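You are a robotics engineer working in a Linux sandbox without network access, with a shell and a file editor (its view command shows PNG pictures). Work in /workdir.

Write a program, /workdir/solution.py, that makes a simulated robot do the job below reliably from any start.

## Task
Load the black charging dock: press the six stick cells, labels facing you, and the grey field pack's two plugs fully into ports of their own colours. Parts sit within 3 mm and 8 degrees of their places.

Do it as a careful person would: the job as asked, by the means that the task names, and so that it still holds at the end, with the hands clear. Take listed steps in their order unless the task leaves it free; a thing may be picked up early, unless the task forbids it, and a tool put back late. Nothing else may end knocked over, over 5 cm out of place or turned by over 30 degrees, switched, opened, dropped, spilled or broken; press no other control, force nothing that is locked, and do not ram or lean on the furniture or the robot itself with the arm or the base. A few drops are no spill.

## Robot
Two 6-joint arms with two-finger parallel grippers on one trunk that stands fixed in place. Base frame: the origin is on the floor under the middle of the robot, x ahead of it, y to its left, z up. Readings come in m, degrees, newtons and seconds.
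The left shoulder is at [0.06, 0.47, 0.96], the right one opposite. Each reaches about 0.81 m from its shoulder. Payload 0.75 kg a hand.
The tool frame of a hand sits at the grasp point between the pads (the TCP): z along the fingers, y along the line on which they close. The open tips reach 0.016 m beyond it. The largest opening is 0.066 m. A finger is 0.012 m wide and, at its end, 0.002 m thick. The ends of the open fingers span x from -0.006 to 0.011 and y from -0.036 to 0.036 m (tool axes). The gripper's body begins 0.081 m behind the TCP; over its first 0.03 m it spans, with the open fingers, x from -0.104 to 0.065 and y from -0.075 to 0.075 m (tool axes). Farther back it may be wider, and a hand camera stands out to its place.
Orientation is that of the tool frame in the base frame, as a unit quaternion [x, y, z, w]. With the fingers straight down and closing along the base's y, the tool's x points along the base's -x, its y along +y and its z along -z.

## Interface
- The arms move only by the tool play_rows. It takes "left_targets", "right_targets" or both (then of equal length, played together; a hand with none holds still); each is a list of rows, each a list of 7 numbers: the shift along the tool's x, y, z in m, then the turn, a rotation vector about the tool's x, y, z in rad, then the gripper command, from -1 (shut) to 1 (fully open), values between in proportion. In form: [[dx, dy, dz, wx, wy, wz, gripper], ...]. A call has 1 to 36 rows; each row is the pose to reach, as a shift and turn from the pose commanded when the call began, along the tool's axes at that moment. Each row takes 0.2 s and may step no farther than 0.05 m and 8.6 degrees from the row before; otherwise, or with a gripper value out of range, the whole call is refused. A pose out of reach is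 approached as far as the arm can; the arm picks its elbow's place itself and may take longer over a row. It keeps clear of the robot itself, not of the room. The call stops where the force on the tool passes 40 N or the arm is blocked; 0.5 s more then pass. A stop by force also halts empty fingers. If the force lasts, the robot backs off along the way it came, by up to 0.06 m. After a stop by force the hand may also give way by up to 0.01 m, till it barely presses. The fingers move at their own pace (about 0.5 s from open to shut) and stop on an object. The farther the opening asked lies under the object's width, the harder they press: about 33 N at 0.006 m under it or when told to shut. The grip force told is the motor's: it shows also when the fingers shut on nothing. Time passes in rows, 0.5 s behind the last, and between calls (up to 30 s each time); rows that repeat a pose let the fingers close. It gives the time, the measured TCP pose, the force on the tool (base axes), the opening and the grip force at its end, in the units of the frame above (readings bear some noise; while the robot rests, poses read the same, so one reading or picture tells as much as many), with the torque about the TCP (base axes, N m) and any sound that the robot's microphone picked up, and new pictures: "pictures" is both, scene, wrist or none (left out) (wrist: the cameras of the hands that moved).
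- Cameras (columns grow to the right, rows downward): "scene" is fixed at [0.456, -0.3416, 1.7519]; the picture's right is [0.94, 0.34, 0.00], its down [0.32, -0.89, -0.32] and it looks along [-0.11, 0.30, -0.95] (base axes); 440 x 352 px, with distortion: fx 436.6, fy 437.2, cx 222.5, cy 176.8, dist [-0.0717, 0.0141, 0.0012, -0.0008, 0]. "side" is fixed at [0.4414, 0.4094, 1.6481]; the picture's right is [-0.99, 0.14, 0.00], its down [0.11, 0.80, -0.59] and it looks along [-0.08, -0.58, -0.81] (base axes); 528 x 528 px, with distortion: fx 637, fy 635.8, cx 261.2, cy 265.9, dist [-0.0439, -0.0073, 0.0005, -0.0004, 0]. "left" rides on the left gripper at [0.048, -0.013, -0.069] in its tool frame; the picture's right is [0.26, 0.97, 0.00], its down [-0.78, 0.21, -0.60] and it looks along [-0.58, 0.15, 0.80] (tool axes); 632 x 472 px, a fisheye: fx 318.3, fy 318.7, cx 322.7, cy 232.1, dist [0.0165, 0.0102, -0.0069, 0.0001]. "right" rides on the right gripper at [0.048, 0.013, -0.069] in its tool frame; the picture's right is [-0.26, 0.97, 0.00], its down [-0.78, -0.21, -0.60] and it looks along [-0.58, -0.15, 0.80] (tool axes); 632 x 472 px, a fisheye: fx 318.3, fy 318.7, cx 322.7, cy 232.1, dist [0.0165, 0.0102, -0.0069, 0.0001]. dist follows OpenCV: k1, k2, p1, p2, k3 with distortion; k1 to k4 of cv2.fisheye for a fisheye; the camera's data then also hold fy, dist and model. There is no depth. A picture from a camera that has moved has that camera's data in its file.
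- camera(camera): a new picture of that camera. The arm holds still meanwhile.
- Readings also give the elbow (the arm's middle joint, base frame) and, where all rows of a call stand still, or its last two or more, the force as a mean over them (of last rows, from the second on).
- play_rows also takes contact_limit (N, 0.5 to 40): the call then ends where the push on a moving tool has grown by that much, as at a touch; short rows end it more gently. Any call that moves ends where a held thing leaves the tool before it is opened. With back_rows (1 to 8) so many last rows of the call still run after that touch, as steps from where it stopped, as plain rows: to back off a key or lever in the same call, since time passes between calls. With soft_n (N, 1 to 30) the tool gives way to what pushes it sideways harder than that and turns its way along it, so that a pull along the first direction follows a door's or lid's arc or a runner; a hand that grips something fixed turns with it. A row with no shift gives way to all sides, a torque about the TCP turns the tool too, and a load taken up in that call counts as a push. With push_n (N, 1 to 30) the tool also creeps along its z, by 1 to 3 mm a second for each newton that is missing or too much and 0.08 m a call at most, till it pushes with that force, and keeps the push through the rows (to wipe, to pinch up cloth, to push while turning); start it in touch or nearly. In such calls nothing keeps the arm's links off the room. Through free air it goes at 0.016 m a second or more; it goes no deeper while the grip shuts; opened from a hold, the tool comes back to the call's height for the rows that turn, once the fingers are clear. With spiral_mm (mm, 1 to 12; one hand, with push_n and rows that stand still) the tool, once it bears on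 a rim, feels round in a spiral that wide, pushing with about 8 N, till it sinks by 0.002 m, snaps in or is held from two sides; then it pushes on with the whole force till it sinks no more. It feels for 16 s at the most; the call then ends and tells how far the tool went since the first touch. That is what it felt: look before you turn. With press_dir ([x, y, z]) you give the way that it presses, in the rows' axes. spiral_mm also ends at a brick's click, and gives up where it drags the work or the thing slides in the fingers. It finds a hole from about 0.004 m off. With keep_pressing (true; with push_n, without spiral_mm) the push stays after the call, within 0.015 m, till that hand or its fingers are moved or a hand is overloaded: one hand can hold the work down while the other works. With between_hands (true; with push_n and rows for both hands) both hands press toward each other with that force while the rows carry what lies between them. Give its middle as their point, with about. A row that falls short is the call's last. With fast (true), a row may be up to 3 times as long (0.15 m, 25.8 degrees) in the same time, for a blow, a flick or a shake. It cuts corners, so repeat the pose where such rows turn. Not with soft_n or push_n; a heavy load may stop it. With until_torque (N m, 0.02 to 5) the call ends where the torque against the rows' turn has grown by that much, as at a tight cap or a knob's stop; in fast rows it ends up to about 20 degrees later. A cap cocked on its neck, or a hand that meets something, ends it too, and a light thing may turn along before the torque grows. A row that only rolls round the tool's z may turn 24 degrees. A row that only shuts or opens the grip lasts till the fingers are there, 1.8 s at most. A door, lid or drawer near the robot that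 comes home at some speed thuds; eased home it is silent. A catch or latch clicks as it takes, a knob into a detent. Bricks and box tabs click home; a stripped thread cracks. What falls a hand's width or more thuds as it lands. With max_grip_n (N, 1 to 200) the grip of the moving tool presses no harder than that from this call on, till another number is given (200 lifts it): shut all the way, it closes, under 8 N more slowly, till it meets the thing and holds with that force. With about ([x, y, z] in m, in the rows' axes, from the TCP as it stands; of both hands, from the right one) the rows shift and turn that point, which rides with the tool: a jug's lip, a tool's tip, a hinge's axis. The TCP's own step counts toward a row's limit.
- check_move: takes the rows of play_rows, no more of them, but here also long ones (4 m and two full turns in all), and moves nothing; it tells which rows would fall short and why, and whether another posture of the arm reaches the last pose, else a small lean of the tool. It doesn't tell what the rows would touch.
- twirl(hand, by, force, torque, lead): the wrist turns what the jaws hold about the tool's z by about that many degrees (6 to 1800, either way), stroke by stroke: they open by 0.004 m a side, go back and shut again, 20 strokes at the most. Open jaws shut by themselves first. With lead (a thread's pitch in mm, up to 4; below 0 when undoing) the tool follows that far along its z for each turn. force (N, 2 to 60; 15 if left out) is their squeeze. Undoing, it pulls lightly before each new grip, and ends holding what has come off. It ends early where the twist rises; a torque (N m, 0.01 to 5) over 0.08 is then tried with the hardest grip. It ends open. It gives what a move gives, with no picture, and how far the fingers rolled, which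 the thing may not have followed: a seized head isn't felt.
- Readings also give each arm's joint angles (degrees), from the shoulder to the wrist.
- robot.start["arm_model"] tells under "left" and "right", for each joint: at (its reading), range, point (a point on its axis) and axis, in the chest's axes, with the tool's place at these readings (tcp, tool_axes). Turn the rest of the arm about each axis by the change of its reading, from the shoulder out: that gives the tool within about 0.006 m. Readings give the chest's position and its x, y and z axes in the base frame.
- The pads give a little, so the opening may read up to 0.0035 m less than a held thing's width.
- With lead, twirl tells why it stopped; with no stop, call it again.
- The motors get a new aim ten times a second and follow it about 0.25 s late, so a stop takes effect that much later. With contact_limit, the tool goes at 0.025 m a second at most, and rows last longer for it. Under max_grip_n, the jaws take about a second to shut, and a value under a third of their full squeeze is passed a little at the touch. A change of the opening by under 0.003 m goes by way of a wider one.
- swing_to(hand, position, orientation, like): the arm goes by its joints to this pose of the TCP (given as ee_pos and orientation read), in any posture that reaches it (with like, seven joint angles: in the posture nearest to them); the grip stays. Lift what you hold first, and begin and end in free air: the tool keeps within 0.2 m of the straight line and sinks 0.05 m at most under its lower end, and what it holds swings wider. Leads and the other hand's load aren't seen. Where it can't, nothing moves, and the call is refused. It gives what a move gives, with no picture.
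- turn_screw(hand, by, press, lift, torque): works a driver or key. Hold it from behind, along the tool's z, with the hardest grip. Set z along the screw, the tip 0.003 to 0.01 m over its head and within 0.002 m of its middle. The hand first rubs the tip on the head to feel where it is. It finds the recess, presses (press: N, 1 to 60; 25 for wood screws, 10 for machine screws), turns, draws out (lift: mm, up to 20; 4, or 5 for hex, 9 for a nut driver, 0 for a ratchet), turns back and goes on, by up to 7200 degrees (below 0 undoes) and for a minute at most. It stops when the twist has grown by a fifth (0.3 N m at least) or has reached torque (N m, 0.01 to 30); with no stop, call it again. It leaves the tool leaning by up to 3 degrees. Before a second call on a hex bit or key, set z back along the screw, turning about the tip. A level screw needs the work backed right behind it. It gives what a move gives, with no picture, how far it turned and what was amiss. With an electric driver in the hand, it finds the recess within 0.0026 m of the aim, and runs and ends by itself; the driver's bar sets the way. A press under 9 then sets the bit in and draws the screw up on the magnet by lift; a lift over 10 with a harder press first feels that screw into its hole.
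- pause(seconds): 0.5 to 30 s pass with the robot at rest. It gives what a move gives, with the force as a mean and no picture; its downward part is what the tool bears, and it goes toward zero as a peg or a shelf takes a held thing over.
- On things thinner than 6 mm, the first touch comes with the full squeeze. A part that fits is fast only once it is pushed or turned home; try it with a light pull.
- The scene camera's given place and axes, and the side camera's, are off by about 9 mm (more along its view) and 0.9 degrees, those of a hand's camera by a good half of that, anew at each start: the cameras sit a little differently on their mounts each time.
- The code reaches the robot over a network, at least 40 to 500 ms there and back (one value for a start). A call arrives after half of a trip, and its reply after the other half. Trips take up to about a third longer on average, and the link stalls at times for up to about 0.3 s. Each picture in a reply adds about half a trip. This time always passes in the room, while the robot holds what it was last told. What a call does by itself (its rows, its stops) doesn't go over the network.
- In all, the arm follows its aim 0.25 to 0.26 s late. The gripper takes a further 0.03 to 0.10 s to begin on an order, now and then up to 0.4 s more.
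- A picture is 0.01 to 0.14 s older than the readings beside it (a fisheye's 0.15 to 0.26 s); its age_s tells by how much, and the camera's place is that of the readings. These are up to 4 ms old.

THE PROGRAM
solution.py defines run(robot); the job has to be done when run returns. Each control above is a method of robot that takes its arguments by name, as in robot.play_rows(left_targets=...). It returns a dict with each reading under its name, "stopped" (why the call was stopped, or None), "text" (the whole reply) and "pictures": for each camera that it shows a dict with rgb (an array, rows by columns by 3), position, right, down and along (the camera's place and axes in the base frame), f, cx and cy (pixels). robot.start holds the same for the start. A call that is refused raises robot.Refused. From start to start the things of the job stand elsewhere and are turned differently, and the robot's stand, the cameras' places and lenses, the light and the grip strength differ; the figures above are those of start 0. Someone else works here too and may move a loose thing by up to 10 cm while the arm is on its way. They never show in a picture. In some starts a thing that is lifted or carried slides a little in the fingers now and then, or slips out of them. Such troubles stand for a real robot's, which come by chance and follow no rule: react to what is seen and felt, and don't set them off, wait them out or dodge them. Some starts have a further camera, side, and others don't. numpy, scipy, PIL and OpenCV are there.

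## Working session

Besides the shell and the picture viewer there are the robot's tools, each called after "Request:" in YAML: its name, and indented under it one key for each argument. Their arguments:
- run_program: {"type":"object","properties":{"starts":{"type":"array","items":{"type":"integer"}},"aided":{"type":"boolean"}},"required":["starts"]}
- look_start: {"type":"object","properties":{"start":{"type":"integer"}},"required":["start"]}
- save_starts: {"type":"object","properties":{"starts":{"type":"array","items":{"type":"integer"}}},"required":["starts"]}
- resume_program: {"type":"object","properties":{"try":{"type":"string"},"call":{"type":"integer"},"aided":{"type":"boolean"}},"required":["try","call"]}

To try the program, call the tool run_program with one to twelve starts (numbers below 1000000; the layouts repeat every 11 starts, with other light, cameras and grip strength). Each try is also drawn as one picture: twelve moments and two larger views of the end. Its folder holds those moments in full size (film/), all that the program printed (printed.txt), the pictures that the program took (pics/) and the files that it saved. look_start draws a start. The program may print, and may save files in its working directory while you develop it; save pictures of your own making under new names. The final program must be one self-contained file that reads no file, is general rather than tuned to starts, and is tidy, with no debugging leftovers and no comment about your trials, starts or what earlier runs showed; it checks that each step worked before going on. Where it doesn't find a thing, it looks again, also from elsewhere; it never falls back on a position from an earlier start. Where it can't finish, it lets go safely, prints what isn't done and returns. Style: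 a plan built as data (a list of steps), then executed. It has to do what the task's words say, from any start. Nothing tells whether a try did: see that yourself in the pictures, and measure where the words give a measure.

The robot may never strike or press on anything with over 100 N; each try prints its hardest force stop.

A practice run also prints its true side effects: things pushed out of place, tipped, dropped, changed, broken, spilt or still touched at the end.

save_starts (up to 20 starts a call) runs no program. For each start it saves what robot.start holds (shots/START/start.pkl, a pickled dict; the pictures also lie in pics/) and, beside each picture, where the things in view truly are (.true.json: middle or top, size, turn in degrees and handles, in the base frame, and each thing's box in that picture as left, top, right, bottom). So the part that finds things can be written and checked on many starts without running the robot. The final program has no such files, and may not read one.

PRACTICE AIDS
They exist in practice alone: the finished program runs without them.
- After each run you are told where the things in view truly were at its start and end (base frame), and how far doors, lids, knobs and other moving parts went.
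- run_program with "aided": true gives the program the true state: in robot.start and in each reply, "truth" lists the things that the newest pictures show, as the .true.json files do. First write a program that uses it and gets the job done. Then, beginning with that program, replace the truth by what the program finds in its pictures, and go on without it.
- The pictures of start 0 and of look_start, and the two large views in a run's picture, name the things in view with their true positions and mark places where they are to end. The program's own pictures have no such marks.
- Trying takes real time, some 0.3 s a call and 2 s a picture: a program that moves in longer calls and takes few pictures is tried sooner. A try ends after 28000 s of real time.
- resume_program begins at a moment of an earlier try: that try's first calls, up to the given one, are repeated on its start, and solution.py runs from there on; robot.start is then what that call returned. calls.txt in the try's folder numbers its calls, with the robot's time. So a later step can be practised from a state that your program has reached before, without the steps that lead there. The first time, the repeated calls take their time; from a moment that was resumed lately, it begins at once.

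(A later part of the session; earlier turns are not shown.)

```bash
cd /workdir; ls -la . dev v runs | head -120
```

```text
.:
total 48
drwxr-xr-x  8 agent agent 4096 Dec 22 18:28 .
drwxr-xr-x 22 root  root  4096 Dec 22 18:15 ..
drwxr-xr-x  2 agent agent 4096 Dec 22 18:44 dev
-rw-r--r--  1 agent agent  764 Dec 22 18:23 mont.py
drwxr-xr-x  2 agent agent 4096 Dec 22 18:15 pics
drwxr-xr-x  9 agent agent 4096 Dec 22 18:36 runs
drwxr-xr-x 22 agent agent 4096 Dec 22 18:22 shots
-rw-r--r--  1 agent agent 4999 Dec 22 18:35 solution.py
drwxr-xr-x  3 agent agent 4096 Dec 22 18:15 start0
drwxr-xr-x  2 agent agent 4096 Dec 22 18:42 v

dev:
total 80
drwxr-xr-x 2 agent agent 4096 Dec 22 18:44 .
drwxr-xr-x 8 agent agent 4096 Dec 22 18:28 ..
-rw-r--r-- 1 agent agent 7543 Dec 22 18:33 ba.py
-rw-r--r-- 1 agent agent 2187 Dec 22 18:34 ba2.py
-rw-r--r-- 1 agent agent 1807 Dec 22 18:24 base0.py
-rw-r--r-- 1 agent agent 1462 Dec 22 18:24 e1.py
-rw-r--r-- 1 agent agent 2018 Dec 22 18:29 e2.py
-rw-r--r-- 1 agent agent 2033 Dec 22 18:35 e3.py
-rw-r--r-- 1 agent agent 1222 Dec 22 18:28 geo.py
-rw-r--r-- 1 agent agent 1159 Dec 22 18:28 kin0.py
-rw-r--r-- 1 agent agent  624 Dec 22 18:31 show.py
-rw-r--r-- 1 agent agent  963 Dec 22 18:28 t1.py
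-rw-r--r-- 1 agent agent  970 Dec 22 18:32 t2.py
-rw-r--r-- 1 agent agent  709 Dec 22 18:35 t3.py
-rw-r--r-- 1 agent agent  481 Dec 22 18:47 t4.py
-rw-r--r-- 1 agent agent 1119 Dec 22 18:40 t5.py
-rw-r--r-- 1 agent agent 1650 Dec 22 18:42 t6.py
-rw-r--r-- 1 agent agent 1058 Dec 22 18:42 t7.py
-rw-r--r-- 1 agent agent 2656 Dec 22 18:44 t8.py

runs:
total 36
drwxr-xr-x 9 agent agent 4096 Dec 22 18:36 .
drwxr-xr-x 8 agent agent 4096 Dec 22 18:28 ..
drwxr-xr-x 3 agent agent 4096 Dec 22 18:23 002_start2
drwxr-xr-x 4 agent agent 4096 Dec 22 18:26 003_start0
drwxr-xr-x 4 agent agent 4096 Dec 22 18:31 004_start0
drwxr-xr-x 4 agent agent 4096 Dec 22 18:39 005_start12
drwxr-xr-x 4 agent agent 4096 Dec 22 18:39 005_start2
drwxr-xr-x 4 agent agent 4096 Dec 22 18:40 005_start4
drwxr-xr-x 4 agent agent 4096 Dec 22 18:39 005_start7

v:
total 379208
drwxr-xr-x 2 agent agent      4096 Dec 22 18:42 .
drwxr-xr-x 8 agent agent      4096 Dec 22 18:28 ..
-rw-r--r-- 1 agent agent    890119 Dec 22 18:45 a.png
-rw-r--r-- 1 agent agent   2284673 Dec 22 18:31 b.png
-rw-r--r-- 1 agent agent 124297251 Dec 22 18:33 ba0.pkl
-rw-r--r-- 1 agent agent 124298354 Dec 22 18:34 ba1.pkl
-rw-r--r-- 1 agent agent   1680851 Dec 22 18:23 c.png
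-rw-r--r-- 1 agent agent 122887163 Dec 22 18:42 cal.pkl
-rw-r--r-- 1 agent agent  11937374 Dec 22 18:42 fing.pkl
```

```bash
cd /workdir; cat dev/base0.py dev/kin0.py dev/geo.py dev/ba.py dev/show.py mont.py
```

```text
import numpy as np, cv2, pickle, time
from scipy.spatial.transform import Rotation as Rot

def Rz(d): return Rot.from_euler('z', d, degrees=True).as_matrix()
def Ry(d): return Rot.from_euler('y', d, degrees=True).as_matrix()
def Rx(d): return Rot.from_euler('x', d, degrees=True).as_matrix()
DOWN = np.diag([-1., 1., -1.])
LOG = []

class Arm:
    def __init__(s, robot, hand):
        s.robot, s.hand = robot, hand
        s.take(robot.start)
        s.cp, s.cR = s.p.copy(), s.R.copy()
        s.grip = 1.0
    def take(s, r):
        s.last = r
        s.p = np.array(r[s.hand + '_ee_pos']); s.R = Rot.from_quat(r[s.hand + '_orientation']).as_matrix()
        s.f = np.array(r[s.hand + '_ft_force']); s.w = r[s.hand + '_width']
    def move(s, p=None, R=None, grip=None, step=0.04, turn=8., hold=0, **kw):
        p = s.cp if p is None else np.array(p, float); R = s.cR if R is None else R
        if grip is not None: s.grip = grip
        d = s.cR.T @ (p - s.cp); w = Rot.from_matrix(s.cR.T @ R).as_rotvec()
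        n = int(max(1, np.ceil(np.linalg.norm(d) / step), np.ceil(np.degrees(np.linalg.norm(w)) / turn)))
        rows = [[*map(float, d * k / n), *map(float, w * k / n), float(s.grip)] for k in range(1, n + 1)]
        rows += [rows[-1]] * hold
        r = s.robot.play_rows(**{s.hand + '_targets': rows}, **kw)
        s.take(r); s.cp, s.cR = p.copy(), R.copy()
        if r['stopped']: print('STOP', r['stopped']); s.cp, s.cR = s.p.copy(), s.R.copy()
        return r
    def look(s, tag=''):
        r = s.robot.camera(camera=s.hand)
        LOG.append(dict(tag=tag, hand=s.hand, pic=r['pictures'][s.hand], read={k: v for k, v in s.last.items() if k != 'pictures'}, cp=s.cp.copy(), cR=s.cR.copy(), truth=r.get('truth')))
        return r
def dump(): pickle.dump(LOG, open('log.pkl', 'wb'))
import numpy as np
from scipy.spatial.transform import Rotation as Rot
class Kin:
    def __init__(s,m,chest):
        s.k=[0,1,3,4,5,6]
        s.at=np.array(m['at'])[s.k]; s.rng=np.array(m['range'])[s.k]; s.pt=np.array(m['point'])[s.k]+chest; s.ax=np.array(m['axis'])[s.k]
        s.ax/=np.linalg.norm(s.ax,axis=1)[:,None]
        s.tcp=np.array(m['tcp'])+chest; s.R0=np.array(m['tool_axes']).T
    def fk(s,q):
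        R=np.eye(3);t=np.zeros(3);pts=[];axs=[]
        for a,p,d in zip(s.ax,s.pt,np.radians(q-s.at)):
            pts.append(R@p+t);axs.append(R@a)
            Q=Rot.from_rotvec(a*d).as_matrix(); t=t+R@(p-Q@p); R=R@Q
        return R@s.tcp+t,R@s.R0,np.array(pts),np.array(axs)
    def ik(s,p,R,q):
        q=np.array(q,float)
        for i in range(100):
            a,B,pts,axs=s.fk(q)
            e=np.r_[p-a,0.3*Rot.from_matrix(R@B.T).as_rotvec()]
            if np.linalg.norm(e)<1e-4: break
            J=np.vstack([np.cross(axs,a-pts).T,0.3*axs.T])
            dq=np.degrees(np.linalg.solve(J.T@J+1e-4*np.eye(6),J.T@e)); dq*=min(1,20/np.abs(dq).max())
            q=np.clip(q+dq,s.rng[:,0],s.rng[:,1])
        return q,np.linalg.norm(e)
import numpy as np, cv2, pickle, json, glob
from scipy.spatial.transform import Rotation as Rot
def camR(c): 
    M=np.array([c['right'],c['down'],c['along']],float).T
    u,_,vt=np.linalg.svd(M); return u@vt
def proj_cam(c,X):
    X=np.atleast_2d(X); d=c['dist']
    if c['model']=='fisheye':
        r=np.hypot(X[:,0],X[:,1])+1e-12; t=np.arctan2(r,X[:,2]); t2=t*t
        td=t*(1+t2*(d[0]+t2*(d[1]+t2*(d[2]+t2*d[3]))))
        x,y=X[:,0]*td/r,X[:,1]*td/r
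    else:
        a,b=X[:,0]/X[:,2],X[:,1]/X[:,2]; r2=a*a+b*b; k=1+r2*(d[0]+r2*(d[1]+r2*d[4]))
        x=a*k+2*d[2]*a*b+d[3]*(r2+2*a*a); y=b*k+d[2]*(r2+2*b*b)+2*d[3]*a*b
    return np.stack([c['f']*x+c['cx'],c['fy']*y+c['cy']],1)
def proj(c,P,R=None,t=None):
    R=camR(c) if R is None else R; t=np.array(c['position']) if t is None else t
    return proj_cam(c,(np.atleast_2d(P)-t)@R)
def ortho(c,z,x0,x1,y0,y1,res=0.0005,R=None,t=None):
    xs=np.arange(x1,x0,-res); ys=np.arange(y1,y0,-res)
    X,Y=np.meshgrid(xs,ys,indexing='ij')
    uv=proj(c,np.stack([X.ravel(),Y.ravel(),np.full(X.size,z)],1),R,t).astype(np.float32).reshape(*X.shape,2)
    return cv2.remap(c['rgb'],uv[...,0],uv[...,1],cv2.INTER_CUBIC)
def bgr(i): return np.ascontiguousarray(i[...,::-1])
import sys; sys.path.insert(0,'/workdir/dev'); sys.path.insert(0,'/workdir')
from geo import *; from mont import mont
from scipy.ndimage import map_coordinates
from scipy.optimize import least_squares
np.set_printoptions(precision=2,suppress=True,linewidth=160)
G0=dict(dx=133.,dy=14.,dz=32.,pitch=23.,pw=18.,ph=17.,hw=7.4,hh=4.2,by=171.,bw=18.,bh=17.,bhw=10.,bhh=4.4,back=18.,front=-30.,e0=-14.,e1=185.,
        rz=21.,rx0=-16.,rx1=16.,ry0=-16.,ry1=240.,s1y=192.,s1w=13.5,s1h=6.8,s2y=224.,s2w=10.,s2h=4.4,cw=12.,ct=7.,bias=0.)
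RED,BLUE,LUM,WOOD=(1,-.2,-.2),(-.2,0,1),(.33,.34,.33),(1.5,.8,-2.6)
def model(g):
    E=[]
    def seg(a,b,out,w,n,nrm=None,trim=0.15,k=0):
        a,b=np.array(a,float),np.array(b,float)
        for s in np.linspace(trim,1-trim,n): E.append([*(a+(b-a)*s),*((b-a)/np.linalg.norm(b-a)),*out,*w,*(nrm or (0,0,1,0,0,1)),k])
    def rect(c,hx,hy,w,n,trim,k=0):
        x,y,z=c
        for s in(-1,1):
            seg((x+s*hx,y-hy,z),(x+s*hx,y+hy,z),(s,0,0),w,n,trim=trim,k=k); seg((x-hx,y+s*hy,z),(x+hx,y+s*hy,z),(0,s,0),w,n,trim=trim,k=k)
    X,Y,Z=g['dx'],g['dy'],g['dz']
    for i,c in enumerate((BLUE,RED,RED,BLUE,BLUE,RED)):
        rect((X,Y+i*g['pitch'],Z),g['ph']/2,g['pw']/2,c,4,.2); rect((X,Y+i*g['pitch'],Z),g['hh']/2,g['hw']/2,-np.array(c),2,.35)
    rect((X,Y+g['by'],Z),g['bh']/2,g['bw']/2,LUM,4,.2); rect((X,Y+g['by'],Z),g['bhh']/2,g['bhw']/2,-np.array(LUM),2,.35)
    D=-np.array(LUM)
    xb,xf,y0,y1=X+g['back'],X+g['front'],Y+g['e0'],Y+g['e1']
    # silhouette edges: first normal must face the camera, second must face away
    seg((xb,y0,Z),(xb,y1,Z),(1,0,0),D,24,(0,0,1,-1,0,0),.04,1)
    seg((xf,y0,Z),(xf,y1,Z),(-1,0,0),D,24,(0,0,1,1,0,0),.04,1)
    seg((xf,y0,Z),(xb,y0,Z),(0,-1,0),D,6,(0,0,1,0,1,0),.15,1)
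    seg((xf,y1,Z),(xb,y1,Z),(0,1,0),D,6,(0,0,1,0,-1,0),.15,1)
    seg((xf,y0,0),(xf,y1,0),(0,0,-1),D,24,(-1,0,0,-1,0,0),.04,2)
    a,b,c,d,z=g['rx0'],g['rx1'],g['ry0'],g['ry1'],g['rz']
    seg((b,c,z),(b,d,z),(1,0,0),WOOD,24,(0,0,1,-1,0,0),.02,3)
    seg((a,c,z),(a,d,z),(-1,0,0),WOOD,24,(0,0,1,1,0,0),.02,3)
    seg((a,c,z),(b,c,z),(0,-1,0),WOOD,5,(0,0,1,0,1,0),.1,3)
    seg((a,d,z),(b,d,z),(0,1,0),WOOD,5,(0,0,1,0,-1,0),.1,3)
    seg((a,c,0),(a,d,0),(0,0,-1),WOOD,24,(-1,0,0,-1,0,0),.02,3)
    seg((a,c,z),(a,d,z),(-1,0,-1),LUM,24,(0,0,1,-1,0,0),.02,3)
    rect((0,g['s1y'],z),g['s1h']/2,g['s1w']/2,D,3,.25,4); rect((0,g['s2y'],z),g['s2h']/2,g['s2w']/2,D,3,.25,4)
    for i,(col,yaw) in enumerate(((1,90),(0,0),(0,90),(1,90),(1,0),(0,90))):
        hx,hy=(g['ct']/2,g['cw']/2) if yaw else (g['cw']/2,g['ct']/2); w=(1.2,-1.2,0) if col else (-1.2,0,1.2)
        if i==0 and SKIP0: continue
        for sx in(-1,1):
            for sy in(-1,1):
                p=(sx*hx,32*i+sy*hy)
                seg((*p,z),(*p,72),(0,sy,0),w,6,(sx,0,0,0,-sy,0),.12,5); seg((*p,z),(*p,72),(sx,0,0),w,6,(0,sy,0,-sx,0,0),.12,5)
            seg((sx*hx,32*i-hy,72),(sx*hx,32*i+hy,72),(sx,0,0),w,2,(0,0,1,-sx,0,0),.35,5)
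            seg((-hx,32*i+sx*hy,72),(hx,32*i+sx*hy,72),(0,sx,0),w,2,(0,0,1,0,-sx,0),.35,5)
    E=np.array(E); E[:,:3]=E[:,:3]/1000+ORG
    return E
ORG=np.array([0.435,-0.19,0.868]); SKIP0=False
def fingers(c,w,hand):
    m=np.zeros(c['rgb'].shape[:2],np.uint8); s=1 if hand=='left' else -1
    C=np.array([0.048,-0.013*s,-0.069]); Rc=np.array([[.26*s,.97,0],[-.78,.21*s,-.6],[-.58,.15*s,.8]]).T
    for sg in(-1,1):
        V=np.array([[x,sg*(w/2+y),z] for z,xa,xb,ya,yb in((0.018,-.008,.008,-.001,.004),(-.02,-.016,.016,-.001,.02),(-.04,-.02,.025,-.001,.035),(-.065,-.03,.03,-.001,.04)) for x in(xa,xb) for y in(ya,yb)])
        Q=np.array([a+(b-a)*t for a in V for b in V for t in(0,.25,.5)])
        cv2.fillConvexPoly(m,cv2.convexHull(proj_cam(c,(Q-C)@Rc).astype(np.int32)),1)
    return m
def geom(c,E,R,t):
    P=E[:,:3]; uv=proj(c,P,R,t); d=proj(c,P+1e-4*E[:,3:6],R,t)-uv; o=proj(c,P+1e-4*E[:,6:9],R,t)-uv
    n=np.c_[d[:,1],-d[:,0]]; n/=np.linalg.norm(n,axis=1)[:,None]+1e-12; n*=np.sign((n*o).sum(1))[:,None]
    v=t-P; v/=np.linalg.norm(v,axis=1)[:,None]
    ok=((v*E[:,12:15]).sum(1)>0.12)&((v*E[:,15:18]).sum(1)>0.03)&(uv[:,0]>4)&(uv[:,0]<627)&(uv[:,1]>4)&(uv[:,1]<467)&(np.hypot(uv[:,0]-c['cx'],uv[:,1]-c['cy'])<345)
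    ok[ok]&=c['mask'][uv[ok,1].astype(int),uv[ok,0].astype(int)]==0
    return uv,n,ok
def samp(im,pts): 
    p=pts.astype(np.float32); return cv2.remap(im,p[...,0],p[...,1],cv2.INTER_LINEAR,borderMode=cv2.BORDER_REPLICATE)
def match(c,E,R,t,r):
    uv,n,ok=geom(c,E,R,t); idx=np.where(ok)[0]
    if len(idx)==0: return idx,uv[idx],n[idx],np.zeros(0)
    uv,n=uv[idx],n[idx]; s=np.arange(-r-1,r+1.01,0.5); tg=np.c_[-n[:,1],n[:,0]]
    pr=sum(samp(c['im'],uv[:,None]+s[None,:,None]*n[:,None]+k*tg[:,None]) for k in(-1,0,1))/3
    f=(pr*E[idx,None,9:12]).sum(2); g=(f[:,:-2]-f[:,2:]); lvl=pr.max(2).max(1)+15
    sc=g[:,1:-1]*np.exp(-0.5*(s[2:-2]/(r+.5))**2); k=sc.argmax(1)+1; i=np.arange(len(k))
    a,b,d=g[i,k-1],g[i,k],g[i,k+1]; good=(b>=a)&(b>=d)&(b/lvl>0.05)
    off=s[k+1]+0.25*(a-d)/np.minimum(a-2*b+d,-1e-6)
    return idx[good],(uv+off[:,None]*n)[good],n[good],(b/lvl)[good]
def pose(x,R0,t0): return Rot.from_rotvec(x[:3]).as_matrix()@R0,t0+x[3:]
def coarse(c,E,R,t,rad=30):
    uv,n,ok=geom(c,E,R,t); uv,n,W=uv[ok],n[ok],E[ok,9:12]
    li=cv2.GaussianBlur(c['im'],(0,0),1.5); nr=li.max(2,keepdims=True); nr=cv2.dilate(nr,np.ones((5,5)))[...,None]+15
    gx,gy=cv2.Sobel(li,-1,1,0)/8/nr,cv2.Sobel(li,-1,0,1)/8/nr
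    best=(-1,0,0)
    for roll in np.radians((-3,-1.5,0,1.5,3)):
      for a in np.arange(-rad,rad+1,2)/318:
        for b in np.arange(-rad,rad+1,2)/318:
            Q=R@Rot.from_rotvec([a,b,roll]).as_matrix(); p=proj(c,E[ok,:3],Q,t)[None]
            s=-((samp(gx,p)[0]*n[:,:1]+samp(gy,p)[0]*n[:,1:])*W).sum(1); s=np.clip(s,-.06,.06).sum()
            if s>best[0]: best=(s,Q)
    return best[1]
def fit(c,E,R,t,R0,t0,radii=(6,4,3,2,2)):
    for r in radii:
        idx,q,n,w=match(c,E,R,t,r)
        def res(x):
            Q,u=pose(x,R,t); e=((proj(c,E[idx,:3],Q,u)-q)*n).sum(1)/(0.15*r)
            e=np.sign(e)*np.sqrt(np.log1p(e*e))
            return np.r_[e,Rot.from_matrix(Q@R0.T).as_rotvec()/0.05,(u-t0)/0.01]
        x=least_squares(res,np.zeros(6),x_scale=[1,1,1,.1,.1,.1],method='lm').x; R,t=pose(x,R,t)
    e=((proj(c,E[idx,:3],R,t)-q)*n).sum(1)
    return R,t,(np.abs(e)<0.7).sum(),geom(c,E,R,t)[2].sum(),np.median(np.abs(e))
def draw(c,E,R,t,sc=1):
    im=cv2.resize(bgr(c['rgb']),None,fx=sc,fy=sc,interpolation=cv2.INTER_CUBIC); uv,n,ok=geom(c,E,R,t)
    for p in uv[ok]: cv2.circle(im,tuple(np.round((p+.5)*sc-.5).astype(int)),1,(0,255,0),-1)
    cs,_=cv2.findContours(cv2.resize(c['mask'],None,fx=sc,fy=sc),0,1); cv2.drawContours(im,cs,-1,(255,0,255),1)
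    return im
def prep(e):
    c=e['pic']; c['im']=c['rgb'].astype(np.float32); c['mask']=fingers(c,e['read'][e['hand']+'_width'],e['hand']); return c
if __name__=='__main__':
    A=pickle.load(open('runs/004_start0/log.pkl','rb')); B=pickle.load(open('runs/003_start0/log.pkl','rb'))
    L=[e for e in A if e['tag'] in 'a a2 c f g h i j k r s t w'.split()]+[e for e in B if e['tag'] in 'a b c e f h i j k l n o p'.split()]
    E=model(G0); out=[];ims=[]
    for e in L:
        c=prep(e); R0,t0=camR(c),np.array(c['position'])
        R=coarse(c,E,R0,t0,24); R,t,n,N,m=fit(c,E,R,t0,R0,t0,(8,6,4,3,2))
        print(e['tag'],n,N,round(m,2),np.degrees(Rot.from_matrix(R@R0.T).as_rotvec()),(t-t0)*1e3)
        out.append((e,R,t)); ims.append(draw(c,E,R,t))
    pickle.dump(out,open('v/ba0.pkl','wb')); mont([ims[i] for i in (0,1,4,6,7,9,13,14,18)],3,'v/a.png')
import sys; sys.path.insert(0,'/workdir/dev'); sys.path.insert(0,'/workdir')
from geo import *; from mont import mont
L=pickle.load(open(sys.argv[1]+'/log.pkl','rb')); out=sys.argv[2]; cols=int(sys.argv[3]); sc=float(sys.argv[4])
ims=[];lab=[]
for a in sys.argv[5:]:
    t=a.split(':'); e=L[int(t[0])] if t[0].isdigit() else [x for x in L if x['tag']==t[0]][0]
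    im=bgr(e['pic']['rgb'])
    if len(t)>1: x0,y0,x1,y1=map(int,t[1].split(',')); im=im[y0:y1,x0:x1]
    ims.append(cv2.resize(im,None,fx=sc,fy=sc,interpolation=cv2.INTER_CUBIC if sc>=1 else cv2.INTER_AREA)); lab.append(t[0]+' '+e['tag'])
mont(ims,cols,out,lab)
import sys,cv2,numpy as np
def mont(ims,cols,out,labels=None):
    h=max(i.shape[0] for i in ims); w=max(i.shape[1] for i in ims)
    rows=(len(ims)+cols-1)//cols
    M=np.zeros((rows*h,cols*w,3),np.uint8)
    for k,i in enumerate(ims):
        if i.ndim==2: i=cv2.cvtColor(i,cv2.COLOR_GRAY2BGR)
        M[k//cols*h:k//cols*h+i.shape[0],k%cols*w:k%cols*w+i.shape[1]]=i
        if labels: cv2.putText(M,str(labels[k]),(k%cols*w+3,k//cols*h+14),0,0.5,(0,255,255),1)
    cv2.imwrite(out,M)
if __name__=='__main__':
    out,cols,sc=sys.argv[1],int(sys.argv[2]),float(sys.argv[3])
    ims=[cv2.resize(cv2.imread(f),None,fx=sc,fy=sc,interpolation=cv2.INTER_CUBIC if sc>1 else cv2.INTER_AREA) for f in sys.argv[4:]]
    mont(ims,cols,out,[f[-28:] for f in sys.argv[4:]])
```

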